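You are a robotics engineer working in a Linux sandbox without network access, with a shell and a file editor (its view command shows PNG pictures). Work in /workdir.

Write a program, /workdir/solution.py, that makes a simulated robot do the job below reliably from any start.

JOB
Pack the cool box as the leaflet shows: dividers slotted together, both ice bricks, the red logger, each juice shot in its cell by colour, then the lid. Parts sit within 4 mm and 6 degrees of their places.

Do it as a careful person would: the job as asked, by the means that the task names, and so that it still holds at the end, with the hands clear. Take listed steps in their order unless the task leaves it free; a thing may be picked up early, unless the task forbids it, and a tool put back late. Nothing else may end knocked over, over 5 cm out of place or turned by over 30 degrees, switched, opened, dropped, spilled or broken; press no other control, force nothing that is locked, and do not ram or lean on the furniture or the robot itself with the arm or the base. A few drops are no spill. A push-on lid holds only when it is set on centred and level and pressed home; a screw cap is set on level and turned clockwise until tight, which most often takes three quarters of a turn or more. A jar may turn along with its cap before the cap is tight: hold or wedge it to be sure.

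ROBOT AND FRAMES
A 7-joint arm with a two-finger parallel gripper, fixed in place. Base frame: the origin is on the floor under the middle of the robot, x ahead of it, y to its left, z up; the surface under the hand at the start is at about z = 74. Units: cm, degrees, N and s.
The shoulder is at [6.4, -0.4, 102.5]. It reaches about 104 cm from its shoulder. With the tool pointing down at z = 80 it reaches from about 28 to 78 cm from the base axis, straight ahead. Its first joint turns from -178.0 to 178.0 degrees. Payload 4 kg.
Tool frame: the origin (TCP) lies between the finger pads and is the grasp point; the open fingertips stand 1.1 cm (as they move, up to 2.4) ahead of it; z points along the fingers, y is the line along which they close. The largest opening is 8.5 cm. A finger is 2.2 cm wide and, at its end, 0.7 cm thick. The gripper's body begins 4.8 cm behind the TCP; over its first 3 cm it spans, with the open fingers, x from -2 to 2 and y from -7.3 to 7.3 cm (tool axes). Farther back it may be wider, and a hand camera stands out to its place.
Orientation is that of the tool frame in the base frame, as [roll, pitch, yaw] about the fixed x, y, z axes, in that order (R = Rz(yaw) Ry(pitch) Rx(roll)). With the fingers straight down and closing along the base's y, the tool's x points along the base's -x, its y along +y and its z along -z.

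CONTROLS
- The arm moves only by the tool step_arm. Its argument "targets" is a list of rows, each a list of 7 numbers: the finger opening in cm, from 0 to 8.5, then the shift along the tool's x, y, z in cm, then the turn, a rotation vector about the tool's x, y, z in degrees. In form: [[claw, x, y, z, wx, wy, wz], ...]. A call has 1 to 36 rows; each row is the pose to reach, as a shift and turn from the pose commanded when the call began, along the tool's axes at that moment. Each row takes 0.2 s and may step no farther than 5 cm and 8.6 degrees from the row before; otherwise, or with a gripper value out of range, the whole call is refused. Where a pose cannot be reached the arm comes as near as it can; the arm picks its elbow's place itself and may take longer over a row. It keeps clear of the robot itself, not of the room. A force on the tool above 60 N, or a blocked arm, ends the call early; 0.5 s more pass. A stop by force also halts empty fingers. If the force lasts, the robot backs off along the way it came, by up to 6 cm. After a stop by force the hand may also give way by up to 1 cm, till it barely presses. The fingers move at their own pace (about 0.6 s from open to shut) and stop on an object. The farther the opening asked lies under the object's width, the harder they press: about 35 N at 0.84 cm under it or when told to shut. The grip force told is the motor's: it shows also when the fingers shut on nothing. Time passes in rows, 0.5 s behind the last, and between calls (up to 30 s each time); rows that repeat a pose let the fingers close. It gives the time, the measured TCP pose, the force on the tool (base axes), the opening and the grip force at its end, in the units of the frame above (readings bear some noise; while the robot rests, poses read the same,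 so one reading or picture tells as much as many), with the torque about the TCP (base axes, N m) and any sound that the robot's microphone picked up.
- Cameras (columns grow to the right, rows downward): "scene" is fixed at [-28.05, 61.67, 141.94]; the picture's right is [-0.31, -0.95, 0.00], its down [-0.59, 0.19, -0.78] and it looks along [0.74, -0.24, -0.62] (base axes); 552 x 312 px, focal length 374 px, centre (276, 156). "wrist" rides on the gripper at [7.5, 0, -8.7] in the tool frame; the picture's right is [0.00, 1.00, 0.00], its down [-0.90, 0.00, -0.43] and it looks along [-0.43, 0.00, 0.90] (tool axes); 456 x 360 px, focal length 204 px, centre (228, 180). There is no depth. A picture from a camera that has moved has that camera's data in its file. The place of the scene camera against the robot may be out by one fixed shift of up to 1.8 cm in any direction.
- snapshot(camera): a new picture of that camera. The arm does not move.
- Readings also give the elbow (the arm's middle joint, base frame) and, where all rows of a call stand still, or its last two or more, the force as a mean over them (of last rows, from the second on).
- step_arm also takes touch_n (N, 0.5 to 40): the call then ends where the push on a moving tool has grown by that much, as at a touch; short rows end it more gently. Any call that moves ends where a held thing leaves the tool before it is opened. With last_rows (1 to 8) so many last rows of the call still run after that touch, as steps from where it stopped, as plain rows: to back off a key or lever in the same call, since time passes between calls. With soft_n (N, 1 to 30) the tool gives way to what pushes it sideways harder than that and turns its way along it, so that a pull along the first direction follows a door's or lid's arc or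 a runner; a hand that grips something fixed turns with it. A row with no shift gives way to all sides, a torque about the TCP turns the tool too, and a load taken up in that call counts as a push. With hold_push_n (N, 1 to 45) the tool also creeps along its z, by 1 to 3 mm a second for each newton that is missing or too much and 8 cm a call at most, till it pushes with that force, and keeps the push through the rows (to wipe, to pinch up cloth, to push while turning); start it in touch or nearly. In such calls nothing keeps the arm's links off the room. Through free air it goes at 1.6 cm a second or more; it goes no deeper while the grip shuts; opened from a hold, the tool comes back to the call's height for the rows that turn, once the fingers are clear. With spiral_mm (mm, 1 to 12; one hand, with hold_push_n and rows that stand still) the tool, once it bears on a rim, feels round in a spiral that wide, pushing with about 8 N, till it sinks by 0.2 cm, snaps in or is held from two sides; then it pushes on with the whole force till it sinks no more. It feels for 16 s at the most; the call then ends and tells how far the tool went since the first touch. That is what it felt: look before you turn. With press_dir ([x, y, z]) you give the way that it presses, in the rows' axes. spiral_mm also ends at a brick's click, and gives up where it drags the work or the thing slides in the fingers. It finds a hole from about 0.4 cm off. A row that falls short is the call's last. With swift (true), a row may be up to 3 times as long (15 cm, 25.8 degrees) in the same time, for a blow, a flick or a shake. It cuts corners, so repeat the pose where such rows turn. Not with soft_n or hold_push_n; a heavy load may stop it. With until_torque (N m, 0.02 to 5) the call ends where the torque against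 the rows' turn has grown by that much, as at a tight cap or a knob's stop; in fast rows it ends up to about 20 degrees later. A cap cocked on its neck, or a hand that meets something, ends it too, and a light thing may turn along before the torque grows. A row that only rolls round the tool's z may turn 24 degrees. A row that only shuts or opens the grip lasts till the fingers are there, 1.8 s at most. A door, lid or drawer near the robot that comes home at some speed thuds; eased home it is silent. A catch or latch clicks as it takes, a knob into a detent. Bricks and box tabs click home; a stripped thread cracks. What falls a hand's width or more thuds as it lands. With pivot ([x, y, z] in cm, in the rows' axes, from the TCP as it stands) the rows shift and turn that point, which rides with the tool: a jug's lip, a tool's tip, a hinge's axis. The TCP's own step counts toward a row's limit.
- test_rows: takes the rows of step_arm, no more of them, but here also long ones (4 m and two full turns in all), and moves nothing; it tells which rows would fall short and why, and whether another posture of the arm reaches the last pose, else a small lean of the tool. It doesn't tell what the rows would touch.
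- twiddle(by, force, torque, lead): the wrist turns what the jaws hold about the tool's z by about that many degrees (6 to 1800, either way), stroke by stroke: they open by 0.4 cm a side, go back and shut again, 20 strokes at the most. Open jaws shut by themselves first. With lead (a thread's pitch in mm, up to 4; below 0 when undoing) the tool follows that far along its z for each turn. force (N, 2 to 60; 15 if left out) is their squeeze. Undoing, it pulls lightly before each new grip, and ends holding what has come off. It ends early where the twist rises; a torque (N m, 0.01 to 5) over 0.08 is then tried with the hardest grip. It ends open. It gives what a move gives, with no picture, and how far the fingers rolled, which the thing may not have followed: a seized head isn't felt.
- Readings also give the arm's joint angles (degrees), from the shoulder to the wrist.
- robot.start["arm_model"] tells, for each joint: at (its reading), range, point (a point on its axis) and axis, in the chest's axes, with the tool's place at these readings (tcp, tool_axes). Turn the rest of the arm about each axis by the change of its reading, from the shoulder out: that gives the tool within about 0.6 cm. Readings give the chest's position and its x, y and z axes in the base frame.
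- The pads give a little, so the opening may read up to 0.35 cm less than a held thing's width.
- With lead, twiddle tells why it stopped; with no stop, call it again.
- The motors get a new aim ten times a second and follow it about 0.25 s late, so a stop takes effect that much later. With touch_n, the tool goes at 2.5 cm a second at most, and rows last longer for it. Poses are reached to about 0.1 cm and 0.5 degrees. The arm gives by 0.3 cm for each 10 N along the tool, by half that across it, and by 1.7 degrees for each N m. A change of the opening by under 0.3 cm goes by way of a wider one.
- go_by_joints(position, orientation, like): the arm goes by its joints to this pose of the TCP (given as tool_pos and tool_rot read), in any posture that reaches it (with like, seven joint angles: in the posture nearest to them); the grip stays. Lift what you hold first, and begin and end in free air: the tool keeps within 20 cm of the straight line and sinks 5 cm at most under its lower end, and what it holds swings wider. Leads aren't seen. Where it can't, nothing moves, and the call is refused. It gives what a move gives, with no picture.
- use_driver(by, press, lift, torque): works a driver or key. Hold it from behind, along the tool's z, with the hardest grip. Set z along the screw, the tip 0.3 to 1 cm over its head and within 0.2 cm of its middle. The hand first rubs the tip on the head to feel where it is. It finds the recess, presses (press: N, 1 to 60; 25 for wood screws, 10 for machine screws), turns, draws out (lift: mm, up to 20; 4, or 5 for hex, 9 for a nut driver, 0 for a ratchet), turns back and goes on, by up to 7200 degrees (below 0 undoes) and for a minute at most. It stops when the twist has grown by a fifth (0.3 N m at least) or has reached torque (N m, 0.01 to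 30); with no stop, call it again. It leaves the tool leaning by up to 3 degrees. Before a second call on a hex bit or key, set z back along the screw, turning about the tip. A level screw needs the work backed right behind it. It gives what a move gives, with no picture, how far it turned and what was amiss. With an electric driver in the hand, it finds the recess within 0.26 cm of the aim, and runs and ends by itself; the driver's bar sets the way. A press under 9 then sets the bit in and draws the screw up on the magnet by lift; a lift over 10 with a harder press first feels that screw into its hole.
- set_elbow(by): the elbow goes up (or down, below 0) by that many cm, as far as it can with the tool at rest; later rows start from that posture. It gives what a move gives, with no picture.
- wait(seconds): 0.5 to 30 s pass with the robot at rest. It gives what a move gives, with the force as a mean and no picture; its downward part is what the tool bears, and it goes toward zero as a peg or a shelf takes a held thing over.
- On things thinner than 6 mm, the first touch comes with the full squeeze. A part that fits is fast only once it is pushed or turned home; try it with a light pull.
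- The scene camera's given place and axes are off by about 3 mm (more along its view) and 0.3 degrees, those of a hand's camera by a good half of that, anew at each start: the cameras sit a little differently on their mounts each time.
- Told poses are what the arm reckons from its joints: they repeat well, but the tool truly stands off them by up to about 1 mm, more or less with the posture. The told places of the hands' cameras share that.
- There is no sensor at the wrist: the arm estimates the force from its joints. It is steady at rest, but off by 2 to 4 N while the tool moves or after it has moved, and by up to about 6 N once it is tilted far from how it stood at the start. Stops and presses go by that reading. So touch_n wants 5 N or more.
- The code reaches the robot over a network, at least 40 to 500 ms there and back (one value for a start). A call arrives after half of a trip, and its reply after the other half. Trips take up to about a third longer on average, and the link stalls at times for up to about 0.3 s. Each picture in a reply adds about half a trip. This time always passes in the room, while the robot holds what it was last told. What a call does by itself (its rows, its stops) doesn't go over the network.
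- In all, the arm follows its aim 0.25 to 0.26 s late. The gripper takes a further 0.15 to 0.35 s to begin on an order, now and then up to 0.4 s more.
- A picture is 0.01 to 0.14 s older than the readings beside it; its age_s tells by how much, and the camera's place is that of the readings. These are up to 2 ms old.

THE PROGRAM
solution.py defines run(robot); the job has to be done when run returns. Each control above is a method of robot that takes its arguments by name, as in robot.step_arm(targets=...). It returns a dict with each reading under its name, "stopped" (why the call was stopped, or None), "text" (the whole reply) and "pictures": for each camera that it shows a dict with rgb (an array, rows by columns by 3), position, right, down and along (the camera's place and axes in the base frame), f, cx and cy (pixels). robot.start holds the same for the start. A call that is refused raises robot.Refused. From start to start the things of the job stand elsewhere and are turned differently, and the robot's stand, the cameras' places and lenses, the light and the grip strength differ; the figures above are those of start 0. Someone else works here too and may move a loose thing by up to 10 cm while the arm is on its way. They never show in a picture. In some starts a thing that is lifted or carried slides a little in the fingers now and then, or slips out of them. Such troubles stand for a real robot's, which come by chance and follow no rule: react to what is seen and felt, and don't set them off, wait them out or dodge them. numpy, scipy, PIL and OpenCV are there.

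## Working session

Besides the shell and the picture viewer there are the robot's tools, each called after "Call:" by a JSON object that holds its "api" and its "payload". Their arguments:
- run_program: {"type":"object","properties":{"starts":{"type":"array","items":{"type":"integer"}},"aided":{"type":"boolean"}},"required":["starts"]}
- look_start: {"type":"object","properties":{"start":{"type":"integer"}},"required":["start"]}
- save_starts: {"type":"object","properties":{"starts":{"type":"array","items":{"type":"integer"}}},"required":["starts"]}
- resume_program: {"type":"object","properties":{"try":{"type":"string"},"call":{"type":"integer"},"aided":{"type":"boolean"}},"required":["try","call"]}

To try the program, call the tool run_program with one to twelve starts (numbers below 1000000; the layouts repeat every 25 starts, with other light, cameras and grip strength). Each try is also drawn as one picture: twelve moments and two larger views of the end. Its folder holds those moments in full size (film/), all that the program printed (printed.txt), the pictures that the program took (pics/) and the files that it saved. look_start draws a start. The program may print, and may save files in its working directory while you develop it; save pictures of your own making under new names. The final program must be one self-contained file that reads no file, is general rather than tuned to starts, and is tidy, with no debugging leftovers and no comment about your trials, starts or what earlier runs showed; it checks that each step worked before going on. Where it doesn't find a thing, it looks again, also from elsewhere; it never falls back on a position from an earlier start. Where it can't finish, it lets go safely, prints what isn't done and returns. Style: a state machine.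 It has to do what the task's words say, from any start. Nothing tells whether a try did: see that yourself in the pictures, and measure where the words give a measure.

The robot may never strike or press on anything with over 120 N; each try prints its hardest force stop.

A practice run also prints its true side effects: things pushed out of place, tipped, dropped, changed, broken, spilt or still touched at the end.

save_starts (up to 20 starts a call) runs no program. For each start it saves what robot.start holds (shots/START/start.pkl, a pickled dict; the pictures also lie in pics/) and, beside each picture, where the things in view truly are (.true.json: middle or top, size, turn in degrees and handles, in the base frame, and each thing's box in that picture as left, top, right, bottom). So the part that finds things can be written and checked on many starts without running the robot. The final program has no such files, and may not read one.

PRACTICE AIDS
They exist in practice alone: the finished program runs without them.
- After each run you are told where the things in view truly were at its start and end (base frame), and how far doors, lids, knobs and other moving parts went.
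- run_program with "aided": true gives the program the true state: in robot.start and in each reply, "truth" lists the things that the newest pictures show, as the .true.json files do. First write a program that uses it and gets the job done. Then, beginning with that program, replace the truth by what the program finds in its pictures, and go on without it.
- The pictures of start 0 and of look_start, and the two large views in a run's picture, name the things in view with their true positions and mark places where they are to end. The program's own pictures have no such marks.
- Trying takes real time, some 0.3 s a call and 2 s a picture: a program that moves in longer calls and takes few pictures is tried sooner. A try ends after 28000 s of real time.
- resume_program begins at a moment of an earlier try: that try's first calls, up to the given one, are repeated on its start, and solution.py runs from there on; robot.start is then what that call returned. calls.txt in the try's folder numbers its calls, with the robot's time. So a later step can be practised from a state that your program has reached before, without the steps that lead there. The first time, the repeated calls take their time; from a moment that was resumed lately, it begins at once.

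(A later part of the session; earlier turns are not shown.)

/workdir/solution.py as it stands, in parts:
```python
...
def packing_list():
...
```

```bash
cd /workdir; cat src/d_view.py src/e_fit.py dev/log.py dev/u.py dev/build.py dev/sh.py
```

```text
# ------------------------------------------------------------------ pictures

def blur(image, sigma):
    return cv2.GaussianBlur(image, (0, 0), sigma)


def between(values, limits, softness):
    return np.clip(0.5 + np.minimum(values - limits[0], limits[1] - values) / softness, 0.0, 1.0)


def sample(image, pixels, method=cv2.INTER_LINEAR):
    flat = pixels.reshape(len(pixels), -1, 2).astype(np.float32)
    return cv2.remap(image, flat, None, method).reshape(pixels.shape[:-1] + image.shape[2:])


class Lens:
    """What has been learnt about the wrist camera: how it truly sits, and the colour in which it shows white."""

    def __init__(self):
        self.error = np.eye(4)
        self.white = np.ones(3, np.float32)

    def balance(self, views):
        pixels = np.concatenate([blur(view.rgb, 1.5)[::3, ::3].reshape(-1, 3) for view in views])
        pixels = pixels[pixels.max(axis=1) < 250]
        brightest = pixels[pixels.min(axis=1) >= np.percentile(pixels.min(axis=1), 97)].mean(axis=0)
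        self.white = brightest / brightest.mean()


class View:
    """A picture of the wrist camera, with the tool's pose and opening at that time."""

    def __init__(self, lens, picture, tool, opening):
        self.lens, self.tool, self.opening = lens, tool, min(opening, OPEN)
        self.rgb = picture["rgb"].astype(np.float32)
        self.told = shift(*picture["position"])
        self.told[:3, :3] = Rotation.from_matrix(np.array([picture[axis] for axis in ("right", "down", "along")]).T).as_matrix()
        self.matrix = np.array([[picture["f"], 0, picture["cx"] - 0.5], [0, picture["f"], picture["cy"] - 0.5], [0, 0, 1]])
        self.clear = np.zeros(self.rgb.shape[:2], np.float32)
        self.clear[2:-2, 2:-2] = 1.0
        for solid in hand_solids(self.opening):
            self.hide(apply(tool, solid))

    @property
    def pose(self):
        return self.told @ self.lens.error

    def project(self, points, pose=None):
        seen = apply(inverse(self.pose if pose is None else pose), points) @ self.matrix.T
        return seen[..., :2] / np.maximum(seen[..., 2:], 0.5)

    def hide(self, corners, margin=2):
        """Marks what lies behind a convex solid as unseen."""
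        hull = cv2.convexHull(np.round(self.project(corners)).astype(np.int32))
        cv2.fillConvexPoly(self.clear, hull, 0.0)
        cv2.polylines(self.clear, [hull], True, 0.0, 2 * margin)

    def sees(self, points):
        return sample(self.clear, self.project(points)) > 0.99

    def balanced(self):
        image = self.rgb / self.lens.white
        return image / max(60.0, np.percentile(image[::4, ::4].max(axis=2), 97))

    def channel(self, colour):
        """The picture in which things of this colour are brightest."""
        return self.balanced() @ np.float32(colour.mix)

    def likeness(self, colour):
        """From 0 to 1, how well each pixel has this colour."""
        hue, saturation, value = cv2.split(cv2.cvtColor(blur(self.balanced(), 0.7), cv2.COLOR_RGB2HSV))
        middle = sum(colour.hue) / 2
        bright = between(value, (0.65, 9), 0.3) if colour is WHITE else between(value, (0.12, 9), 0.1)
        return between(middle + wrap(hue - middle), colour.hue, 8) * between(saturation, colour.saturation, 0.1) * bright

    def on_plane(self, image, corner, cell, count):
        """The image laid on a level square grid that starts at the corner."""
        back = inverse(self.pose)
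        mapping = self.matrix @ np.c_[back[:3, :2] * cell, apply(back, corner)]
        flat = cv2.warpPerspective(image, mapping, (count, count), flags=cv2.INTER_LINEAR | cv2.WARP_INVERSE_MAP)
        steps = np.arange(count, dtype=np.float32)
        return flat * (mapping[2, 0] * steps + mapping[2, 1] * steps[:, None] + mapping[2, 2] > 1.0)


# ------------------------------------------------------------------ searching

def evidence(views, colour, corner, cell, count):
    """Two maps of a level plane: where the views agree on outlines of this colour, and on the colour itself."""
    slope_x, slope_y, tint, seen = np.zeros((4, count, count), np.float32)
    for view in views:
        clear = view.on_plane(cv2.erode(view.clear, np.ones((3, 3))), corner, cell, count) > 0.99
        flat = blur(view.on_plane(view.channel(colour), corner, cell, count), 0.7)
        down, across = np.gradient(flat)
        weight = clear / (np.hypot(down, across) + 0.02)
        slope_x += across * weight
        slope_y += down * weight
        tint += view.on_plane(view.likeness(colour), corner, cell, count) * clear
        seen += clear
    share = 1 / np.maximum(seen, 1.0 if len(views) == 1 else 1.5)
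    outline = -np.gradient(slope_x * share, axis=1) - np.gradient(slope_y * share, axis=0)
    return outline, tint * share


def search(views, kind, centre, span, cell, yaws=None, top=None, most=1, avoid=()):
    """The best matches of a kind's upper faces within a square, best first."""
    top = TABLE + kind.foot[0] + kind.height if top is None else top
    size = math.hypot(*kind.size[:2]) / 2
    margin = int(max(abs(face.x) + math.hypot(face.half_length, face.half_width) for face in kind.faces) / cell) + 3
    half = int(span / cell) + margin
    corner = np.array([centre[0] - half * cell, centre[1] - half * cell, top + kind.faces[0].top])
    outline, tint = evidence(views, kind.colour, corner, cell, 2 * half + 1)
    rows, columns = np.nonzero(blur(tint, 1.0) > 0.2)
    if not len(rows):
        return []
    first = np.maximum([rows.min() - margin, columns.min() - margin], 0)
    window = slice(first[0], rows.max() + margin + 1), slice(first[1], columns.max() + margin + 1)
    if yaws is None:
        yaws = (0.0, 180.0)
    step = min(6.0, math.degrees(1.5 * cell / size))
    x, y = np.meshgrid(*[np.arange(-margin, margin + 1) * cell] * 2)
    best, best_yaw = np.zeros((2, *outline[window].shape), np.float32)
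    for yaw in [0.0] if kind.round else np.arange(*yaws, step):
        c, s = math.cos(math.radians(yaw)), math.sin(math.radians(yaw))
        shape = sum(face.sign * np.clip(0.5 - face.distance(c * x + s * y, c * y - s * x) / cell, 0, 1) for face in kind.faces)
        area = np.maximum(shape, 0)
        edges = cv2.filter2D(outline[window], -1, shape / np.hypot(*np.gradient(area)).sum(), borderType=cv2.BORDER_CONSTANT)
        filled = cv2.filter2D(tint[window], -1, area / area.sum(), borderType=cv2.BORDER_CONSTANT)
        score = edges * np.minimum(1.0, filled / 0.7)
        best_yaw[score > best] = yaw
        best = np.maximum(best, score)
    rows, columns = np.nonzero((best > 0.05) & (best == cv2.dilate(best, np.ones((5, 5)))))
    found = []
    for k in np.argsort(-best[rows, columns])[:400]:
        place = corner[:2] + cell * (first[::-1] + [columns[k], rows[k]])
        thing = Thing(kind, upright(*place, top, best_yaw[rows[k], columns[k]]), float(best[rows[k], columns[k]]))
        if np.abs(place - centre[:2]).max() <= span and not any(thing.overlaps(other) for other in [*found, *avoid]):
            found.append(thing)
        if len(found) == most:
            break
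    return found


# ------------------------------------------------------------------ fitting outlines

def small_move(numbers):
    return shift(*numbers[:3]) @ turn(*numbers[3:6])


def solve(residuals, start, spreads, noise, scale):
    """Robust least squares; each number is drawn toward zero according to its spread."""
    numbers, spreads = np.array(start, float), np.array(spreads, float)
    for _ in range(4):
        errors = residuals(numbers)
        slopes = np.array([residuals(numbers + 1e-4 * step) - errors for step in np.eye(len(numbers))]).T / 1e-4
        weights = 1 / (1 + (errors / scale) ** 2) / noise ** 2
        numbers -= np.linalg.solve(slopes.T @ (slopes * weights[:, None]) + np.diag(spreads ** -2),
                                   slopes.T @ (errors * weights) + numbers / spreads ** 2)
    return numbers


def contour_points(view, slab, pose):
    """Points along a slab's outline in its own frame, and the normals in the picture toward its brighter side."""
    pixels = view.project(apply(pose, slab.corners))
    order = cv2.convexHull(pixels.astype(np.float32), returnPoints=False).ravel()
    points, normals = [], []
    for a, b in zip(order, np.roll(order, -1)):
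        run = pixels[b] - pixels[a]
        count = int(min(np.linalg.norm(run) / 3.0 + 0.7, 120))
        parts = (np.arange(count)[:, None] + 0.5) / max(count, 1)
        points.append(slab.corners[a] + parts * (slab.corners[b] - slab.corners[a]))
        normals.append(np.tile(unit(run[::-1] * [-1, 1]) * slab.sign, (count, 1)))
    return np.concatenate(points), np.concatenate(normals)


def find_edges(image, pixels, normals, reach, least=0.04):
    """Where, along each normal, the image rises most steeply, and whether it clearly does."""
    steps = np.arange(-reach - 1.0, reach + 1.01, 0.25)
    aside = normals[:, None, None, ::-1] * [-1, 1] * np.array([-1.0, 0.0, 1.0])[:, None]
    spots = pixels[:, None, None] + normals[:, None, None] * steps[:, None, None] + aside
    profile = sample(image, spots, cv2.INTER_CUBIC).mean(axis=2)
    rise, steps = profile[:, 6:] - profile[:, :-6], steps[3:-3]
    peak = np.zeros(rise.shape, bool)
    peak[:, 1:-1] = (rise[:, 1:-1] >= rise[:, :-2]) & (rise[:, 1:-1] > rise[:, 2:]) & (rise[:, 1:-1] > least)
    k = np.clip(np.argmax(peak * rise * (1 - 0.4 * (steps / (reach + 1)) ** 2), axis=1), 1, len(steps) - 2)
    before, at, after = (rise[np.arange(len(k)), k + d] for d in (-1, 0, 1))
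    offset = steps[k] + np.clip(0.125 * (before - after) / (before - 2 * at + after - 1e-9), -0.25, 0.25)
    return pixels + normals * offset[:, None], peak.any(axis=1)


class Matches:
    """Points of a model with the edges that a picture shows near them."""

    def __init__(self, view, image, points, normals, pose, reach, masked=True):
        pixels = view.project(apply(pose, points))
        edges, good = find_edges(image, pixels, normals, reach)
        clear = view.sees(apply(pose, points)) if masked else np.ones(len(points), bool)
        good &= clear & (sample(view.clear, edges) > 0.99 if masked else True)
        self.view, self.sought = view, int(clear.sum())
        self.points, self.normals, self.edges = points[good], normals[good], edges[good]

    def errors(self, pose, camera=None):
        return ((self.view.project(apply(pose, self.points), camera) - self.edges) * self.normals).sum(axis=1)


def match_contours(view, image, contours, pose, reach):
    points, normals = map(np.concatenate, zip(*(contour_points(view, slab, pose) for slab in contours)))
    return Matches(view, image, points, normals, pose, reach)


def fit(views, thing, spreads, frame=None, reaches=(4.0, 2.5, 1.5, 1.5), contours=None):
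    """The thing, moved till its outlines lie on the edges in the pictures; its score is the share that do.

    spreads: how far it may shift along, and turn about, the axes of the frame (its own if none is given).
    """
    frame = thing.pose if frame is None else frame
    within = inverse(frame) @ thing.pose
    images = [blur(view.channel(thing.kind.colour), 0.6) for view in views]
    numbers = np.zeros(6)

    def errors(numbers):
        return np.concatenate([match.errors(frame @ small_move(numbers) @ within) for match in matches])

    for reach in reaches:
        matches = [match_contours(view, image, contours or thing.kind.contours, frame @ small_move(numbers) @ within, reach)
                   for view, image in zip(views, images)]
        count = sum(len(match.points) for match in matches)
        numbers = solve(errors, numbers, np.maximum(spreads, 1e-4), 0.25 * math.sqrt(1 + count / 20), max(0.4, reach / 3))
    share = (np.abs(errors(numbers)) < 0.8).sum() / max(12, sum(match.sought for match in matches))
    return Thing(thing.kind, frame @ small_move(numbers) @ within, share)


def calibrate(lens, views, box=None):
    """Finds how the camera truly sits from where it shows the open fingers and, if given, the box's rim."""
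    edges = np.concatenate([HAND_EDGES, (HAND_EDGES * [1, -1, 1])[:, ::-1]])
    points = np.linspace(edges[:, 0], edges[:, 1], 7, axis=1).reshape(-1, 3)
    runs = np.repeat(edges[:, 1] - edges[:, 0], 7, axis=0)
    dark = [np.minimum(blur(view.rgb.max(axis=2), 0.6), 255) / 255 for view in views]
    white = [blur(view.channel(WHITE), 0.6) for view in views]
    numbers = np.r_[lens.error[:3, 3], rotation_vector(lens.error), 0, 0, 0]

    def placed(numbers):
        return box.pose @ upright(numbers[6], numbers[7], 0.0, numbers[8])

    def errors(numbers):
        error = small_move(numbers)
        return np.concatenate([match.errors(match.view.tool, match.view.told @ error) for match in fingers]
                              + [match.errors(placed(numbers), match.view.told @ error) for match in rims])

    for reach in (3.0, 2.0, 1.5, 1.5) if box else (14.0, 8.0, 4.0, 3.0, 2.0):
        fingers, rims = [], []
        for view, image in zip(views, dark):
            run = view.project(apply(view.tool, points + 0.01 * runs)) - view.project(apply(view.tool, points))
            match = Matches(view, image, points, unit(run[:, ::-1] * [1, -1]), view.tool, reach, masked=False)
            inside = sample(image, match.edges - 2.5 * match.normals) < 0.35 if len(match.edges) else []
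            match.points, match.normals, match.edges = match.points[inside], match.normals[inside], match.edges[inside]
            fingers.append(match)
        if box:
            rims = [match_contours(view, image, BOX.contours, placed(numbers), reach) for view, image in zip(views, white)]
        numbers = solve(errors, numbers, [0.1, 0.1, 0.16, 0.2, 0.2, 0.2, 1.0, 1.0, 3.0], 2.0, max(0.3, reach / 4))
        lens.error = small_move(numbers)
    return box and Thing(BOX, placed(numbers), box.score)
# ---- dev logging
import pickle,time,traceback
np.set_printoptions(precision=2,suppress=True,linewidth=200)
_NAMES={'cool box':BOX,'lid':LID,'long':LONG_CARD,'short':SHORT_CARD,'brick':BRICK,'logger':LOGGER,'orange':SHOTS[ORANGE],'green':SHOTS[GREEN],'purple':SHOTS[PURPLE]}
def _kind(n):
    for k,v in _NAMES.items():
        if k in n: return v
def run(robot):
    log=open('log.txt','w'); recs=[]; S=dict(n=0,truth=[],state='',known=[])
    def P(*x): print(*x,file=log,flush=True)
    def both(*x): P(*x); print(*x)
    class Spy:
        start=robot.start; Refused=robot.Refused
        def __getattr__(self,name):
            def call(**k):
                S['n']+=1; r=getattr(robot,name)(**k)
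                if name=='snapshot':
                    S['truth']=r.get('truth',[]); a=p.arm
                    recs.append(dict(call=S['n'],name=S['state'],step=16-len(p.steps),pic={k:v for k,v in r['pictures']['wrist'].items() if k!='rgb'},pose=a.pose,aim=a.aim,width=a.width,truth=S['truth'],grasp=p.grasp,box=p.box and p.box.pose,thing=p.thing and p.thing.pose,error=p.lens.error,white=p.lens.white,holding=p.holding))
                elif r['stopped'] or r.get('sound') or np.linalg.norm(r['force'])>12:
                    P('    call',S['n'],(r['stopped'] or '')[:90],np.array(r['force']),r['grip_width'],r.get('sound') or '')
                extra=set(r)-{'stopped','text','t','tool_pos','tool_rot','force','ft_torque','grip_width','finger_force','joint angles','elbow','chest position','chest axes','truth','pictures','mean force',"joints allow a turn about the tool's z of"}
                extra={k for k in extra if not k.startswith('stopped')}
                if extra and name!='snapshot': P('    extra',S['n'],{k:r[k] for k in extra})
                return r
            return call
    def vs_truth(t,frame=None):
        c=apply(t.pose,[0,0,-t.kind.height/2]); T=[u for u in S['truth'] if _kind(u['name']) is t.kind]
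        if not T: return ''
        u=min(T,key=lambda u:np.linalg.norm(c-u['centre'])); R=(t.pose if frame is None else frame)[:3,:3]
        return f"err{R.T@(c-u['centre'])} yaw{0 if t.kind.round else wrap(yaw_of(t.pose)-u['yaw'],180):.1f} tilt{tilt_of(t.pose):.1f}/{u['tilt']}"
    g=globals(); fit0,search0=g['fit'],g['search']
    def fit1(views,thing,*a,**k):
        r=fit0(views,thing,*a,**k); d=inverse(thing.pose)@r.pose
        P(f'      fit {r.kind.name[:9]} {r.score:.2f} d{d[:3,3]}{rotation_vector(d)}',vs_truth(r)); return r
    def search1(views,kind,*a,**k):
        r=search0(views,kind,*a,**k); P(f'      search {kind.name[:9]}',*[f'{t.score:.2f}{t.place[:2]}' for t in r]); return r
    g['fit'],g['search']=fit1,search1
    hl=Packer.height_left
    def hl1(self): S['left']=hl(self); return S['left']
    Packer.height_left=hl1
    p=Packer(Spy()); state=State.SURVEY; t0=time.time(); notes=[]
    try:
        while state is not State.END:
            S['state']=state.name.lower(); st=p.steps[0] if p.steps else None; k=16-len(p.steps); n0=S['n']
            P(f"{state.name} {k} {st.kind.name if st else ''} call {n0} t {p.arm.reply['t']}")
            exp=p.thing and p.thing.place
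            new=getattr(p,state.name.lower())()
            if state is State.LOCATE and new is State.AIM and np.linalg.norm(p.thing.place-exp)>1.5: notes.append(f'{k}:moved{np.linalg.norm(p.thing.place-exp):.0f}')
            if state is State.AIM:
                T=[u for u in S['truth'] if _kind(u['name']) is st.kind and np.linalg.norm((u['centre']-p.thing.place)[:2])<1.5]; S['true']=T and T[0]
            if state is State.PICK and S.get('true'): S['rel']=apply(inverse(p.arm.pose),S['true']['centre']); S['up']=p.arm.pose[2,:3].copy()
            elif state is State.PICK: S['rel']=None
            if state is State.ALIGN and S.get('rel') is not None:
                c=apply(p.arm.pose,S['rel']); T=[u for u in S['truth'] if _kind(u['name']) is st.kind and np.linalg.norm(u['centre']-c)<3]
                if T:
                    d=(p.arm.pose@turn(y=-tilt_of(p.grasp))@DOWN)[:3,:3].T@(T[0]['centre']-c); dt=T[0]['tilt']-math.degrees(math.acos(min(1,(p.arm.pose[:3,:3]@S['up'])[2]))); P('    slide',d,round(dt,1))
                    if np.linalg.norm(d)>.25 or abs(dt)>1.6: notes.append(f'{k}:slid{d.round(1)}{dt:.0f}'.replace('  ',' '))
                    S['rel']=apply(inverse(p.arm.pose),T[0]['centre'])
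            if state is State.CHECK and k==14:
                B=[u for u in S['truth'] if 'cool box' in u['name']][0]; B=upright(*B['centre'][:2],85.4,yaw_of(p.box.pose)+wrap(B['yaw']-yaw_of(p.box.pose),180)); worst=[]
                for j,q in enumerate(packing_list()[:15]):
                    Q=B@q.place; c=apply(Q,[0,0,-q.kind.height/2]); T=[u for u in S['truth'] if _kind(u['name']) is q.kind and np.linalg.norm(u['centre']-c)<2]
                    if T:
                        d=B[:3,:3].T@(T[0]['centre']-c); a=0 if q.kind.round else wrap(T[0]['yaw']-yaw_of(Q),180); P('    final',j,d,round(a),T[0]['tilt']); worst.append((round(float(np.linalg.norm(d)),2),max(abs(round(a)),T[0]['tilt']),j))
                notes.append(f'final n{len(worst)} pos{max(worst)} ang{max(worst,key=lambda w:w[1])}')
            if state is State.PICK: P('    width',p.arm.width,'tilt',round(tilt_of(p.grasp)),'roll',round(p.arm.roll(p.arm.pose)),'lean',round(tilt_of(p.arm.pose@inverse(p.grasp)),1))
            if state is State.ALIGN: P('    held',vs_truth(Thing(st.kind,p.arm.pose@inverse(p.grasp)),p.box.pose),'w',p.arm.width)
            if state is State.INSERT:
                P(f'    left {S["left"]:.2f}',p.arm.force,'lean',round(tilt_of(p.arm.pose@inverse(p.grasp)),1))
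                if new is not State.RELEASE: notes.append(f'{k}:catch{S["left"]:.1f}')
            if state is State.CHECK:
                B=[u for u in S['truth'] if 'cool box' in u['name']]; B=upright(*B[0]['centre'][:2],85.4,yaw_of(p.box.pose)+wrap(B[0]['yaw']-yaw_of(p.box.pose),180)) if B else p.box.pose
                r=vs_truth(Thing(st.kind,B@st.place),B); P('    placed',r)
            nxt={State.SURVEY:State.CHOOSE,State.LOCATE:State.AIM,State.AIM:State.PICK,State.PICK:State.CARRY,State.CARRY:State.ALIGN,State.ALIGN:State.INSERT,State.RELEASE:State.CHECK,State.CHECK:State.CHOOSE}
            if nxt.get(state,new) is not new or new is State.RETRY: notes.append(f'{k}:{state.name}>{new.name}@{S["n"]}')
            state=new
    except Exception:
        both(traceback.format_exc()[-700:])
    finally:
        both('notes',*notes,'| t',p.arm.reply['t'],'calls',S['n'],'real',round(time.time()-t0))
        pickle.dump(dict(start={k:v for k,v in robot.start.items() if k!='pictures'},recs=recs),open('data.pkl','wb'))
from lib import *
from t2 import zoom,hull,grid
import pickle,glob,re,sys,time
np.set_printoptions(precision=2,suppress=True,linewidth=200)
NAMES={'cool box':BOX,'lid':LID,'long':LONG_CARD,'short':SHORT_CARD,'brick':BRICK,'logger':LOGGER,'orange':SHOTS[ORANGE],'green':SHOTS[GREEN],'purple':SHOTS[PURPLE]}
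def kind_named(n):
    for k,v in NAMES.items():
        if k in n and 'leaf' not in n: return v
STEPS=packing_list()
class Run:
        s.path=path; s.name=path.split('/')[-1]; d=pickle.load(open(path+'/data.pkl','rb')); s.recs=d['recs']; s.start=d['start']
        s.files=sorted(glob.glob(path+'/pics/*_wrist.png'),key=lambda f:int(f.split('/')[-1].split('_')[0]))[1:]
        s.lens=Lens(); s.lens.error=s.recs[-1]['error']; s.lens.white=s.recs[-1]['white']
    def view(s,i):
        r=s.recs[i]; return View(s.lens,dict(r['pic'],rgb=cv2.imread(s.files[i])[:,:,::-1]),r['pose'],r['width'])
    def truth(s,i,kind,near):
        T=[u for u in s.recs[i]['truth'] if kind_named(u['name']) is kind and np.linalg.norm(np.subtract(u['centre'],near)[:2])<2]
        if T: u=T[0]; return Thing(kind,upright(*u['centre'][:2],u['centre'][2]+kind.height/2,u['yaw']),u['tilt'])
def runs(pat): return [Run(p) for p in sorted(glob.glob('/workdir/runs/'+pat)) if glob.glob(p+'/data.pkl')]
import sys,glob
src=''.join(open(f).read() for f in sorted(glob.glob('/workdir/src/*.py')))
open('/workdir/dev/lib.py','w').write(src)
extra=''.join('\n\n'+open('/workdir/dev/'+f).read() for f in sys.argv[1:])
open('/workdir/solution.py','w').write(src+extra)
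import sys,pickle,cv2,numpy as np,re,glob
# sh.py run regex cols scale [max] [skip]   (matches "call:step:state")
R=glob.glob(f'/workdir/runs/{sys.argv[1]}*')[0]; d=pickle.load(open(R+'/data.pkl','rb')); cols=int(sys.argv[3]); sc=float(sys.argv[4]); ims=[]
for i,r in enumerate(d['recs']):
    n=f"{r.get('call',i)}:{r.get('step','')}:{r['name']}"
    if re.search(sys.argv[2],n):
        im=r['pic']['rgb'][:,:,::-1] if 'rgb' in r['pic'] else cv2.imread(sorted(glob.glob(R+'/pics/*_wrist.png'),key=lambda f:int(f.split('/')[-1].split('_')[0]))[i+1])
        im=cv2.resize(im,None,fx=sc,fy=sc,interpolation=cv2.INTER_CUBIC if sc>1 else cv2.INTER_AREA).copy(); cv2.putText(im,n,(5,15),0,.5,(0,255,255),1); ims.append(im)
k=int(sys.argv[6]) if len(sys.argv)>6 else 0
ims=ims[k:k+(int(sys.argv[5]) if len(sys.argv)>5 else 16)]
while len(ims)%cols: ims.append(ims[0]*0)
cv2.imwrite('/workdir/view/a.png',np.vstack([np.hstack(ims[i:i+cols]) for i in range(0,len(ims),cols)]))
```

```bash
cd /workdir; cat > dev/smoke.sh <<'E'
#!/bin/bash
# build with the given extra files and smoke-test
cd /workdir; python3 dev/build.py "$@" && python3 -c "import solution; print(len(solution.packing_list()),'steps')" && (python3 -m pyflakes solution.py 2>/dev/null; true)
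E
chmod +x dev/smoke.sh; dev/smoke.sh log.py; cd dev; time python3 p1.py | tail -5; python3 -m pyflakes --version
```

```text
16 steps
20 3.6 None sho t0 0/2/0 | sho t0 0/9/7 | ice t15 0/1/1 | ice t15 0/2/1
21 2.4 None sho t10 0/0/0 cr0.1
22 2.8 None 
23 2.5 grey cold tray 
24 2.7 None log t10 0/0/0 roll-145,-3
real	1m27.113s
user	0m50.670s
sys	0m0.181s
python3.13: No module named pyflakes
```

Call:
{"api": "run_program", "payload": {"starts": [0,1,2,3,5,6,12,13], "aided": true}}

```text
start 0: the program ran to its end; ended at 785 s after 396 calls; force stops 0; side effects: none; picture: runs/019_start0/film.png
truly, at the start (base frame, cm): white cool box middle [47.2, 42.0, 79.7], turned -114.0 degrees; white foam lid middle [40.3, 75.5, 76.1], turned -53.0 degrees; long card divider middle [24.7, 59.9, 77.9], turned -38.0 degrees; short card divider middle [18.0, 60.7, 77.9], turned -38.0 degrees; short card divider middle [27.0, 53.6, 77.9], turned -38.0 degrees; short card divider middle [15.8, 57.8, 77.9], turned -38.0 degrees; red temperature logger middle [27.8, 47.4, 78.9], turned 32.0 degrees; blue ice brick middle [70.7, 28.0, 78.8], turned -45.0 degrees; blue ice brick middle [75.0, 32.2, 78.8], turned -45.0 degrees; orange juice shot middle [63.5, 24.7, 78.6], turned -45.0 degrees; green juice shot middle [54.4, 23.6, 78.6], turned -8.0 degrees; green juice shot middle [67.5, 20.8, 78.6], turned 29.0 degrees; orange juice shot middle [66.3, 11.7, 78.6], turned 66.0 degrees; purple juice shot middle [58.4, 19.7, 78.6], turned 103.0 degrees; orange juice shot middle [62.4, 15.7, 78.6], turned 140.0 degrees; orange juice shot middle [59.5, 28.7, 78.6], turned 177.0 degrees
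truly, at the end (base frame, cm): white cool box middle [47.4, 41.8, 79.7], turned -113.0 degrees; white foam lid middle [47.3, 41.8, 86.8], turned -113.0 degrees; black divider rack middle [22.5, 57.1, 75.1], turned -38.0 degrees
The cool box is packed and shut.
notes 1:slid[-0.1 0. -0.2]4 5:slid[-0.1 -0.1 -0.5]-0 9:CARRY>RETRY@228 final n14 pos(0.25, 0, 13) ang(0.09, 1, 2) | t 784.9 calls 396 real 759

start 1: the program ran to its end; ended at 231 s after 119 calls; force stops 0; side effects: divider long is still touched; picture: runs/019_start1/film.png
truly, at the start (base frame, cm): white cool box middle [38.8, 47.9, 79.7], turned -128.0 degrees; white foam lid middle [31.3, 80.3, 76.1], turned 36.0 degrees; long card divider middle [17.8, 67.1, 77.9], turned -39.0 degrees; short card divider middle [11.2, 68.0, 77.9], turned -39.0 degrees; short card divider middle [20.0, 60.7, 77.9], turned -39.0 degrees; short card divider middle [8.9, 65.2, 77.9], turned -39.0 degrees; red temperature logger middle [16.4, 58.6, 78.9], turned 75.0 degrees; blue ice brick middle [63.6, 35.1, 78.8], turned -45.0 degrees; blue ice brick middle [67.9, 39.3, 78.8], turned -45.0 degrees; orange juice shot middle [56.4, 31.8, 78.6], turned -45.0 degrees; green juice shot middle [45.8, 30.4, 78.6], turned 32.0 degrees; green juice shot middle [60.4, 27.9, 78.6], turned 29.0 degrees; orange juice shot middle [59.3, 18.8, 78.6], turned 66.0 degrees; purple juice shot middle [46.8, 20.8, 78.2], turned 83.0 degrees; orange juice shot middle [55.3, 22.8, 78.6], turned 140.0 degrees; orange juice shot middle [52.5, 35.8, 78.6], turned 177.0 degrees
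truly, at the end (base frame, cm): white cool box middle [39.6, 49.2, 79.7], turned -128.0 degrees; white foam lid middle [31.3, 80.3, 76.1], turned 36.0 degrees; long card divider middle [39.4, 49.3, 102.3], turned -128.0 degrees; short card divider middle [11.1, 68.0, 77.9], turned -39.0 degrees; short card divider middle [20.0, 60.7, 77.9], turned -39.0 degrees; short card divider middle [8.9, 65.2, 77.9], turned -39.0 degrees; red temperature logger middle [16.4, 58.6, 78.9], turned 75.0 degrees; blue ice brick middle [63.6, 35.1, 78.8], turned -45.0 degrees; blue ice brick middle [67.9, 39.3, 78.8], turned -45.0 degrees; orange juice shot middle [56.4, 31.8, 78.6], turned -45.0 degrees; green juice shot middle [45.8, 30.4, 78.6], turned 32.0 degrees; green juice shot middle [60.4, 27.9, 78.6], turned 29.0 degrees; orange juice shot middle [59.3, 18.8, 78.6], turned 66.0 degrees; purple juice shot middle [46.8, 20.8, 78.2], turned 83.0 degrees; orange juice shot middle [55.3, 22.8, 78.6], turned 140.0 degrees; orange juice shot middle [52.5, 35.8, 78.6], turned 177.0 degrees
Not done: long divider, short divider, short divider, short divider, ice brick, ice brick, logger, purple juice shot, orange juice shot, orange juice shot, purple juice shot, orange juice shot, green juice shot, green juice shot, orange juice shot, lid
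notes 0:CARRY>RETRY@27 0:catch3.6 0:catch5.2 0:catch4.9 0:slid[ 0.2 0. -0.2]7 0:catch4.4 0:slid[0.1 0. 0.1]11 0:catch3.8 0:slid[ 0.1 -0. -0.1]16 0:catch4.3 0:slid[ 0.1 -0.1 -0.2]19 0:catch4.6 0:slid[-0.  0.  0.1]20 0:catch4.5 0:slid[-0.  0.1 -0.1]21 0:catch4.5 0:slid[ 0.1 0. -0. ]20 0:catch4.4 0:INSERT>RETRY@118 | t 230.9 calls 119 real 289

start 2: the program ran to its end; ended at 772 s after 381 calls; force stops 0; side effects: none; picture: runs/019_start2/film.png
truly, at the start (base frame, cm): white cool box middle [51.4, 51.3, 79.7], turned 48.0 degrees; white foam lid middle [39.2, 77.0, 76.1], turned 85.0 degrees; long card divider middle [24.8, 65.8, 77.9], turned -45.0 degrees; short card divider middle [18.2, 67.3, 77.9], turned -45.0 degrees; short card divider middle [26.3, 59.3, 77.9], turned -45.0 degrees; short card divider middle [15.7, 64.8, 77.9], turned -45.0 degrees; red temperature logger middle [29.1, 51.6, 78.1], turned -136.0 degrees; blue ice brick middle [70.7, 35.1, 78.8], turned -45.0 degrees; blue ice brick middle [75.0, 39.3, 78.8], turned -45.0 degrees; orange juice shot middle [63.5, 31.8, 78.6], turned -45.0 degrees; green juice shot middle [44.0, 32.4, 78.2], turned -84.0 degrees; green juice shot middle [67.5, 27.9, 78.6], turned 29.0 degrees; orange juice shot middle [56.3, 18.5, 78.2], turned 72.0 degrees; purple juice shot middle [58.4, 26.7, 78.6], turned 103.0 degrees; orange juice shot middle [62.4, 22.8, 78.6], turned 140.0 degrees; orange juice shot middle [59.5, 35.8, 78.6], turned 177.0 degrees
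truly, at the end (base frame, cm): white cool box middle [51.9, 51.7, 79.7], turned 48.0 degrees; white foam lid middle [51.8, 51.6, 86.8], turned 48.0 degrees; grey cold tray middle [67.3, 31.7, 74.8], turned -45.0 degrees
The cool box is packed and shut.
notes 2:slid[ 0.1 0. -0.4]1 2:catch3.2 2:catch3.2 2:slid[ 0. -0. 0.]2 4:slid[ 0.  0.1 -0.3]-0 final n14 pos(0.35, 0, 14) ang(0.02, 1, 2) | t 772.3 calls 381 real 684

start 3: the program ran to its end; ended at 691 s after 370 calls; force stops 0; side effects: none; picture: runs/019_start3/film.png
truly, at the start (base frame, cm): white cool box middle [51.0, 49.6, 79.7], turned 40.0 degrees; white foam lid middle [38.4, 77.7, 76.1], turned -169.0 degrees; long card divider middle [21.2, 63.9, 77.9], turned -45.0 degrees; short card divider middle [14.6, 65.3, 77.9], turned -45.0 degrees; short card divider middle [22.7, 57.3, 77.9], turned -45.0 degrees; short card divider middle [12.1, 62.7, 77.9], turned -45.0 degrees; red temperature logger middle [29.8, 47.5, 78.1], turned 147.0 degrees; blue ice brick middle [67.2, 31.5, 78.8], turned -45.0 degrees; blue ice brick middle [71.4, 35.8, 78.8], turned -45.0 degrees; orange juice shot middle [60.0, 28.3, 78.6], turned -45.0 degrees; green juice shot middle [47.9, 19.7, 78.2], turned -70.0 degrees; green juice shot middle [63.9, 24.3, 78.6], turned 29.0 degrees; orange juice shot middle [65.2, 9.1, 78.2], turned -41.0 degrees; purple juice shot middle [54.9, 23.2, 78.6], turned 103.0 degrees; orange juice shot middle [58.8, 19.2, 78.6], turned 140.0 degrees; orange juice shot middle [56.0, 32.2, 78.6], turned 177.0 degrees
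truly, at the end (base frame, cm): white cool box middle [51.3, 49.8, 79.7], turned 40.0 degrees; white foam lid middle [51.2, 49.7, 86.8], turned -140.0 degrees; grey cold tray middle [63.8, 28.1, 74.8], turned -45.0 degrees
The cool box is packed and shut.
notes final n14 pos(0.26, 0, 8) ang(0.1, 2, 2) 15:slid[ 0.1 0.1 -0. ]-2 | t 690.8 calls 370 real 633

start 5: the program ran to its end; ended at 840 s after 390 calls; force stops 0; side effects: none; picture: runs/019_start5/film.png
truly, at the start (base frame, cm): white cool box middle [48.8, 43.1, 79.7], turned -129.0 degrees; white foam lid middle [39.5, 69.7, 76.1], turned 50.0 degrees; long card divider middle [24.8, 58.8, 77.9], turned -45.0 degrees; short card divider middle [18.2, 60.2, 77.9], turned -45.0 degrees; short card divider middle [26.3, 52.2, 77.9], turned -45.0 degrees; short card divider middle [15.7, 57.7, 77.9], turned -45.0 degrees; red temperature logger middle [34.1, 46.7, 78.1], turned -102.0 degrees; blue ice brick middle [70.7, 28.0, 78.8], turned -45.0 degrees; blue ice brick middle [75.0, 32.2, 78.8], turned -45.0 degrees; orange juice shot middle [63.5, 24.7, 78.6], turned -45.0 degrees; green juice shot middle [54.4, 23.6, 78.6], turned -8.0 degrees; green juice shot middle [67.5, 20.8, 78.6], turned 29.0 degrees; orange juice shot middle [75.3, 6.2, 78.2], turned -61.0 degrees; purple juice shot middle [58.4, 19.7, 78.6], turned 103.0 degrees; orange juice shot middle [54.9, 12.7, 78.2], turned 98.0 degrees; orange juice shot middle [59.5, 28.7, 78.6], turned 177.0 degrees
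truly, at the end (base frame, cm): white cool box middle [48.8, 43.0, 79.7], turned -129.0 degrees; white foam lid middle [48.8, 43.1, 86.8], turned 51.0 degrees; black divider rack middle [22.3, 56.2, 75.1], turned -45.0 degrees; grey cold tray middle [67.3, 24.6, 74.8], turned -45.0 degrees
The cool box is packed and shut.
notes 11:slid[ 0.1 0. -0.3]-0 final n14 pos(0.26, 0, 8) ang(0.09, 1, 1) 15:PICK>LOCATE@363 15:moved7 | t 839.3 calls 390 real 721

start 6: the program ran to its end; ended at 807 s after 384 calls; force stops 0; side effects: none; picture: runs/019_start6/film.png
truly, at the start (base frame, cm): white cool box middle [50.4, 42.2, 79.7], turned 42.0 degrees; white foam lid middle [37.2, 69.9, 76.1], turned 79.0 degrees; long card divider middle [20.7, 54.3, 77.9], turned -52.0 degrees; short card divider middle [14.4, 56.6, 77.9], turned -52.0 degrees; short card divider middle [21.4, 47.6, 77.9], turned -52.0 degrees; red temperature logger middle [28.0, 34.3, 78.1], turned -15.0 degrees; blue ice brick middle [67.2, 24.5, 78.8], turned -45.0 degrees; blue ice brick middle [71.4, 28.7, 78.8], turned -45.0 degrees; orange juice shot middle [60.0, 21.2, 78.6], turned -45.0 degrees; green juice shot middle [52.0, 20.2, 78.6], turned -120.0 degrees; green juice shot middle [63.9, 17.3, 78.6], turned 29.0 degrees; orange juice shot middle [75.0, 1.7, 78.2], turned -147.0 degrees; purple juice shot middle [48.2, 12.7, 78.2], turned -163.0 degrees; orange juice shot middle [55.3, 5.2, 78.2], turned 87.0 degrees; orange juice shot middle [56.0, 25.2, 78.6], turned 177.0 degrees; purple juice shot middle [75.6, 10.6, 78.2], turned 159.0 degrees
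truly, at the end (base frame, cm): white cool box middle [50.6, 42.2, 79.7], turned 42.0 degrees; white foam lid middle [50.6, 42.2, 86.8], turned 42.0 degrees; grey cold tray middle [63.8, 21.1, 74.8], turned -45.0 degrees
The cool box is packed and shut.
notes 3:CHOOSE>RETRY@82 final n14 pos(0.28, 0, 14) ang(0.07, 0, 0) | t 807.3 calls 384 real 743

start 12: the program ran to its end; ended at 853 s after 437 calls; force stops 0; side effects: cool lid is still touched; picture: runs/019_start12/film.png
truly, at the start (base frame, cm): white cool box middle [48.4, 37.5, 79.7], turned 45.0 degrees; white foam lid middle [36.6, 59.5, 76.1], turned 149.0 degrees; long card divider middle [17.5, 50.7, 77.9], turned -34.0 degrees; short card divider middle [10.8, 50.9, 77.9], turned -34.0 degrees; short card divider middle [20.3, 44.6, 77.9], turned -34.0 degrees; short card divider middle [8.8, 47.9, 77.9], turned -34.0 degrees; red temperature logger middle [30.3, 33.5, 78.1], turned -14.0 degrees; blue ice brick middle [63.6, 20.9, 78.8], turned -45.0 degrees; blue ice brick middle [67.9, 25.2, 78.8], turned -45.0 degrees; orange juice shot middle [56.4, 17.7, 78.6], turned -45.0 degrees; green juice shot middle [48.6, 19.1, 78.6], turned -115.0 degrees; green juice shot middle [60.4, 13.7, 78.6], turned 29.0 degrees; orange juice shot middle [61.5, -4.6, 78.2], turned -120.0 degrees; purple juice shot middle [45.3, 7.4, 78.2], turned -154.0 degrees; orange juice shot middle [52.1, 1.5, 78.2], turned 29.0 degrees; orange juice shot middle [53.5, 24.4, 78.6], turned 131.0 degrees
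truly, at the end (base frame, cm): white cool box middle [48.6, 37.6, 79.7], turned 45.0 degrees; white foam lid middle [48.6, 38.3, 102.9], turned 42.0 degrees; long card divider middle [49.6, 38.6, 78.7], turned -135.0 degrees; short card divider middle [52.7, 41.7, 78.7], turned 135.0 degrees; short card divider middle [46.5, 35.5, 78.7], turned 135.0 degrees; short card divider middle [49.6, 38.6, 78.7], turned 135.0 degrees; blue ice brick middle [53.7, 34.4, 80.0], turned -135.0 degrees; blue ice brick middle [45.3, 42.8, 80.0], turned 45.0 degrees; orange juice shot middle [49.4, 41.8, 79.8], turned -105.0 degrees; green juice shot middle [52.8, 38.4, 79.8], turned 154.0 degrees; green juice shot middle [49.7, 35.3, 79.8], turned -32.0 degrees; orange juice shot middle [46.4, 32.2, 79.8], turned -77.0 degrees; purple juice shot middle [43.4, 35.5, 79.8], turned -152.0 degrees; orange juice shot middle [55.5, 41.8, 79.8], turned 81.0 degrees; orange juice shot middle [46.7, 38.6, 79.8], turned 117.0 degrees; purple juice shot middle [52.6, 44.7, 79.8], turned 119.0 degrees
Not done: lid
notes 13:moved2 final n14 pos(0.3, 0, 14) ang(0.03, 0, 0) 15:catch0.8 15:catch0.8 15:catch0.8 15:catch0.8 15:catch0.8 15:catch0.9 15:catch0.6 15:catch0.8 15:catch0.8 15:catch0.8 15:catch0.8 15:catch0.7 15:catch0.5 15:catch0.8 15:INSERT>RETRY@436 | t 853.0 calls 437 real 764

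start 13: the program ran to its end; ended at 765 s after 391 calls; force stops 0; side effects: none; picture: runs/019_start13/film.png
truly, at the start (base frame, cm): white cool box middle [53.4, 51.4, 79.7], turned 54.0 degrees; white foam lid middle [37.3, 72.9, 76.1], turned -3.0 degrees; long card divider middle [20.1, 62.1, 77.9], turned -42.0 degrees; short card divider middle [13.4, 63.3, 77.9], turned -42.0 degrees; short card divider middle [21.9, 55.6, 77.9], turned -42.0 degrees; short card divider middle [11.0, 60.6, 77.9], turned -42.0 degrees; red temperature logger middle [35.6, 42.5, 78.1], turned 39.0 degrees; blue ice brick middle [66.8, 30.5, 78.8], turned -45.0 degrees; blue ice brick middle [71.0, 34.8, 78.8], turned -45.0 degrees; orange juice shot middle [59.6, 27.2, 78.6], turned -45.0 degrees; green juice shot middle [50.6, 26.0, 78.6], turned -8.0 degrees; green juice shot middle [63.6, 23.3, 78.6], turned 29.0 degrees; orange juice shot middle [77.3, 8.0, 78.2], turned 135.0 degrees; purple juice shot middle [54.6, 22.1, 78.6], turned 103.0 degrees; orange juice shot middle [61.7, 16.0, 78.6], turned -59.0 degrees; orange juice shot middle [55.6, 31.1, 78.6], turned 177.0 degrees
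truly, at the end (base frame, cm): white cool box middle [53.6, 51.6, 79.7], turned 54.0 degrees; white foam lid middle [53.8, 52.1, 87.2], turned 54.0 degrees
Not done: lid
notes 3:slid[ 0.1 -0.1 -0.2]3 4:slid[-0.1 -0. -0.4]-0 final n14 pos(0.31, 0, 12) ang(0.08, 1, 2) 15:slid[0.1 0.1 0.1]-2 15:CHECK>RETRY@374 15:SURVEY>FINISH@390 | t 765.2 calls 391 real 690
```

```bash
cd /workdir/runs; sed -n '/^CHOOSE 0/,$p' 019_start1/log.txt | cut -c1-200 | head -110
```

```text
CHOOSE 0 long divider call 17 t 34.2
LOCATE 0 long divider call 17 t 34.2
      search long divi 0.80[17.96 67.11]
AIM 0 long divider call 19 t 53.6
      fit long divi 0.46 d[-0.26 -0.    0.  ][ 0.   -0.   -0.08] err[-0.15  0.11  0.  ] yaw-0.4 tilt0.0/0
      fit long divi 0.66 d[-0. -0.  0.][0.   0.   0.05] err[-0.15  0.1   0.  ] yaw-0.4 tilt0.0/0
PICK 0 long divider call 22 t 60.3
    width 0.33 tilt 10 roll 65 lean 0.1
CARRY 0 long divider call 26 t 68.3
    call 27 stopped in row 10: the held thing left the tool; the commanded pose is now the measured on [ 0.6 -0.5  0.5] 0.0 
RETRY 0 long divider call 27 t 70.8
SURVEY 0 long divider call 27 t 70.8
      search cool box 0.85[38.87 47.7 ]
      fit cool box 1.00 d[ 0.16  0.23 -0.  ][0.   0.   0.24] err[ 0.04  0.05 -0.  ] yaw0.3 tilt0.0/0
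      search long divi 0.51[17.79 66.96]
      search short div 0.58[11.29 67.71] 0.47[20.04 60.46] 0.46[ 9.04 64.71]
      search ice brick 0.70[67.54 39.21] 0.68[63.54 34.96]
      search logger 0.87[16.29 58.71]
      search purple ju 0.87[64.29 23.96] 0.75[46.79 20.71]
      search orange ju 0.86[56.54 31.96] 0.86[55.29 22.71] 0.85[59.29 18.71] 0.85[52.54 35.71]
      search green jui 0.86[60.54 27.96] 0.84[45.79 30.46]
      search lid 0.82[31.29 80.21]
CHOOSE 0 long divider call 39 t 92.4
LOCATE 0 long divider call 39 t 92.4
      search long divi 0.79[17.95 67.12]
AIM 0 long divider call 41 t 109.0
      fit long divi 0.60 d[-0.12 -0.1   0.  ][ 0.   0.  -0.1] err[-0.02  0.01  0.  ] yaw-0.4 tilt0.0/0
      fit long divi 0.71 d[-0.03  0.01  0.  ][0.   0.   0.01] err[-0.05  0.02  0.  ] yaw-0.4 tilt0.0/0
PICK 0 long divider call 44 t 115.6
    width 0.33 tilt 10 roll 66 lean 0.3
CARRY 0 long divider call 48 t 123.5
ALIGN 0 long divider call 49 t 128.6
      fit long divi 0.89 d[-0.07 -0.02 -0.11][ 0.03 -0.65 -0.02] err[-0.11 -0.03 -0.11] yaw0.2 tilt0.5/0
      fit long divi 0.89 d[-0.12 -0.02 -0.13][ 0.03 -1.57 -0.02] err[-0.11 -0.03 -0.13] yaw0.2 tilt1.4/0
      fit cool box 1.00 d[-0.03  0.02 -0.  ][-0.   -0.    0.06] err[-0.08 -0.03 -0.  ] yaw0.4 tilt0.0/0
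    slide [-0.06 -0.1   0.01] -0.4
    held err[-0.1  -0.03 -0.12] yaw0.2 tilt0.5/0 w 0.26
INSERT 0 long divider call 50 t 128.6
    call 55 stopped in row 6: the force on the tool changed by as much as was asked; the commanded pos [-0.8 -0.7  0.9] 0.26 
    left 3.59 [ 0.1  1.  -1.3] lean 0.1
ALIGN 0 long divider call 56 t 139.2
      fit long divi 0.86 d[ 0.04  0.01 -0.02][-0.01 -0.43  0.05] err[-0.09  0.06 -0.15] yaw0.2 tilt0.3/1
      fit long divi 0.85 d[-0.02  0.01 -0.04][-0.01 -1.52  0.06] err[-0.09  0.06 -0.16] yaw0.2 tilt1.4/1
      fit cool box 0.99 d[-0.24 -0.04 -0.  ][-0.   -0.   -0.12] err[-0.09 -0.02 -0.  ] yaw0.3 tilt0.0/0
    slide [-0.04  0.08  0.01] 0.1
    held err[-0.09  0.05 -0.15] yaw0.2 tilt0.3/1 w 0.26
INSERT 0 long divider call 57 t 139.2
    call 61 stopped in row 7: the force on the tool changed by as much as was asked; the commanded pos [-0.6 -1.3  2.3] 0.26 
    left 5.19 [ 0.7  0.4 -0.7] lean 0.3
ALIGN 0 long divider call 62 t 148.1
      fit long divi 0.87 d[-0.06 -0.   -0.  ][0.   0.19 0.01] err[-0.11 -0.01 -0.14] yaw0.3 tilt0.5/3
      fit long divi 0.85 d[-0.05 -0.   -0.01][0.   0.37 0.  ] err[-0.11 -0.01 -0.15] yaw0.3 tilt0.7/3
      fit cool box 0.99 d[-0.16  0.   -0.  ][-0.   -0.   -0.01] err[-0.11 -0.04 -0.  ] yaw0.3 tilt0.0/0
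    slide [ 0.05 -0.07 -0.  ] 1.5
    held err[-0.11 -0.01 -0.14] yaw0.3 tilt0.5/3 w 0.26
INSERT 0 long divider call 63 t 148.1
    call 68 stopped in row 4: the force on the tool changed by as much as was asked; the commanded pos [-0.4 -1.6 -0.4] 0.26 
    left 4.92 [0.6 0.7 0.2] lean 0.1
ALIGN 0 long divider call 69 t 158.0
      fit long divi 0.80 d[ 0.04 -0.01 -0.  ][ 0.01 -0.08 -0.09] err[0.17 0.01 0.04] yaw0.2 tilt0.0/8
      fit long divi 0.83 d[-0.05 -0.   -0.41][ 0.01  0.73 -0.04] err[ 0.04  0.01 -0.36] yaw0.2 tilt0.8/8
      fit cool box 1.00 d[-0.02 -0.01 -0.  ][-0.   -0.    0.02] err[-0.05  0.01 -0.  ] yaw0.3 tilt0.0/0
    slide [ 0.23  0.03 -0.19] 7.0
    held err[0.17 0.01 0.04] yaw0.2 tilt0.0/8 w 0.26
INSERT 0 long divider call 70 t 158.0
    call 75 stopped in row 5: the force on the tool changed by as much as was asked; the commanded pos [ 0.6 -1.  -0.7] 0.26 
    left 4.41 [ 0.3 -0.8 -1.1] lean 0.2
ALIGN 0 long divider call 76 t 168.3
      fit long divi 0.83 d[0.05 0.   0.29][-0.    0.05 -0.01] err[0.3  0.03 0.27] yaw-0.4 tilt0.3/12
      fit long divi 0.78 d[-0.07  0.01 -0.28][-0.01  1.29  0.03] err[ 0.12  0.04 -0.29] yaw-0.3 tilt1.5/12
      fit cool box 1.00 d[-0.11 -0.02 -0.  ][-0.   -0.   -0.04] err[-0.01 -0.03 -0.  ] yaw0.2 tilt0.0/0
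    slide [0.08 0.02 0.06] 10.8
    held err[0.3  0.04 0.27] yaw-0.4 tilt0.3/12 w 0.26
INSERT 0 long divider call 77 t 168.3
    call 82 stopped in row 6: the force on the tool changed by as much as was asked; the commanded pos [-1.4  0.  -0.2] 0.26 
    left 3.84 [-0.8  0.1 -0.7] lean 0.2
ALIGN 0 long divider call 83 t 178.7
      fit long divi 0.73 d[ 0.01 -0.04  1.05][ 0.06  0.23 -0.02] err[ 0.37 -0.01  1.4 ] yaw0.1 tilt0.4/17
      fit long divi 0.85 d[ 0.4  -0.03  0.55][0.04 1.4  0.09] err[0.68 0.   0.92] yaw0.2 tilt1.6/17
      fit cool box 0.98 d[-0.21 -0.02 -0.  ][-0.   -0.    0.02] err[-0.08 -0.06 -0.  ] yaw0.3 tilt0.0/0
    slide [ 0.07 -0.   -0.08] 15.9
    held err[ 0.38 -0.01  1.4 ] yaw0.1 tilt0.4/17 w 0.26
INSERT 0 long divider call 84 t 178.7
    call 89 stopped in row 5: the force on the tool changed by as much as was asked; the commanded pos [-0.9  0.6  1. ] 0.26 
    left 4.25 [-0.3 -0.4 -1. ] lean 0.2
ALIGN 0 long divider call 90 t 189.2
      fit long divi 0.67 d[0.01 0.05 0.01][-0.11  0.37 -0.17] err[ 0.48 -0.02  1.6 ] yaw0.2 tilt0.6/20
      fit long divi 0.81 d[ 0.37  0.07 -0.24][-0.17  1.72  0.02] err[ 0.73 -0.01  1.37] yaw0.4 tilt1.9/20
      fit cool box 0.99 d[-0.27 -0.   -0.  ][-0.   -0.   -0.05] err[-0.06  0.04 -0.  ] yaw0.2 tilt0.0/0
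    slide [ 0.13 -0.06 -0.18] 19.0
    held err[ 0.5  -0.02  1.59] yaw0.2 tilt0.6/20 w 0.26
INSERT 0 long divider call 91 t 189.2
    call 96 stopped in row 4: the force on the tool changed by as much as was asked; the commanded pos [ 1.  -0.2  0.5] 0.26 
    left 4.58 [-0.9 -0.6  0.6] lean 0.2
ALIGN 0 long divider call 97 t 199.2
      fit long divi 0.68 d[-0.   -0.04 -0.06][ 0.08  0.4  -0.08] err[ 0.41 -0.04  1.49] yaw-0.9 tilt0.6/21
      fit long divi 0.78 d[ 0.37 -0.03 -0.31][ 0.07  1.97 -0.04] err[ 0.66 -0.03  1.26] yaw-0.9 tilt2.2/21
      fit cool box 0.98 d[-0.2   0.01 -0.  ][-0.   -0.    0.01] err[-0.06 -0.05 -0.  ] yaw0.2 tilt0.0/0
    slide [-0.03  0.02  0.06] 20.4
    held err[ 0.42 -0.03  1.48] yaw-0.9 tilt0.6/21 w 0.26
INSERT 0 long divider call 98 t 199.2
    call 103 stopped in row 4: the force on the tool changed by as much as was asked; the commanded pos [ 0.4 -0.7  1. ] 0.26 
    left 4.54 [ 0.3  0.4 -1.4] lean 0.4
ALIGN 0 long divider call 104 t 209.1
      fit long divi 0.71 d[-0.02 -0.06 -0.01][ 0.13  0.43 -0.03] err[ 0.33 -0.02  1.58] yaw-0.5 tilt0.8/21
      fit long divi 0.76 d[ 0.39 -0.05 -0.28][ 0.12  2.15 -0.01] err[ 0.61 -0.02  1.33] yaw-0.5 tilt2.5/21
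      fit cool box 0.98 d[-0.11 -0.   -0.  ][-0.   -0.    0.03] err[-0.09  0.01 -0.  ] yaw0.2 tilt0.0/0
    slide [-0.02  0.07 -0.1 ] 20.5
    held err[ 0.36 -0.01  1.58] yaw-0.5 tilt0.8/21 w 0.26
INSERT 0 long divider call 105 t 209.1
```

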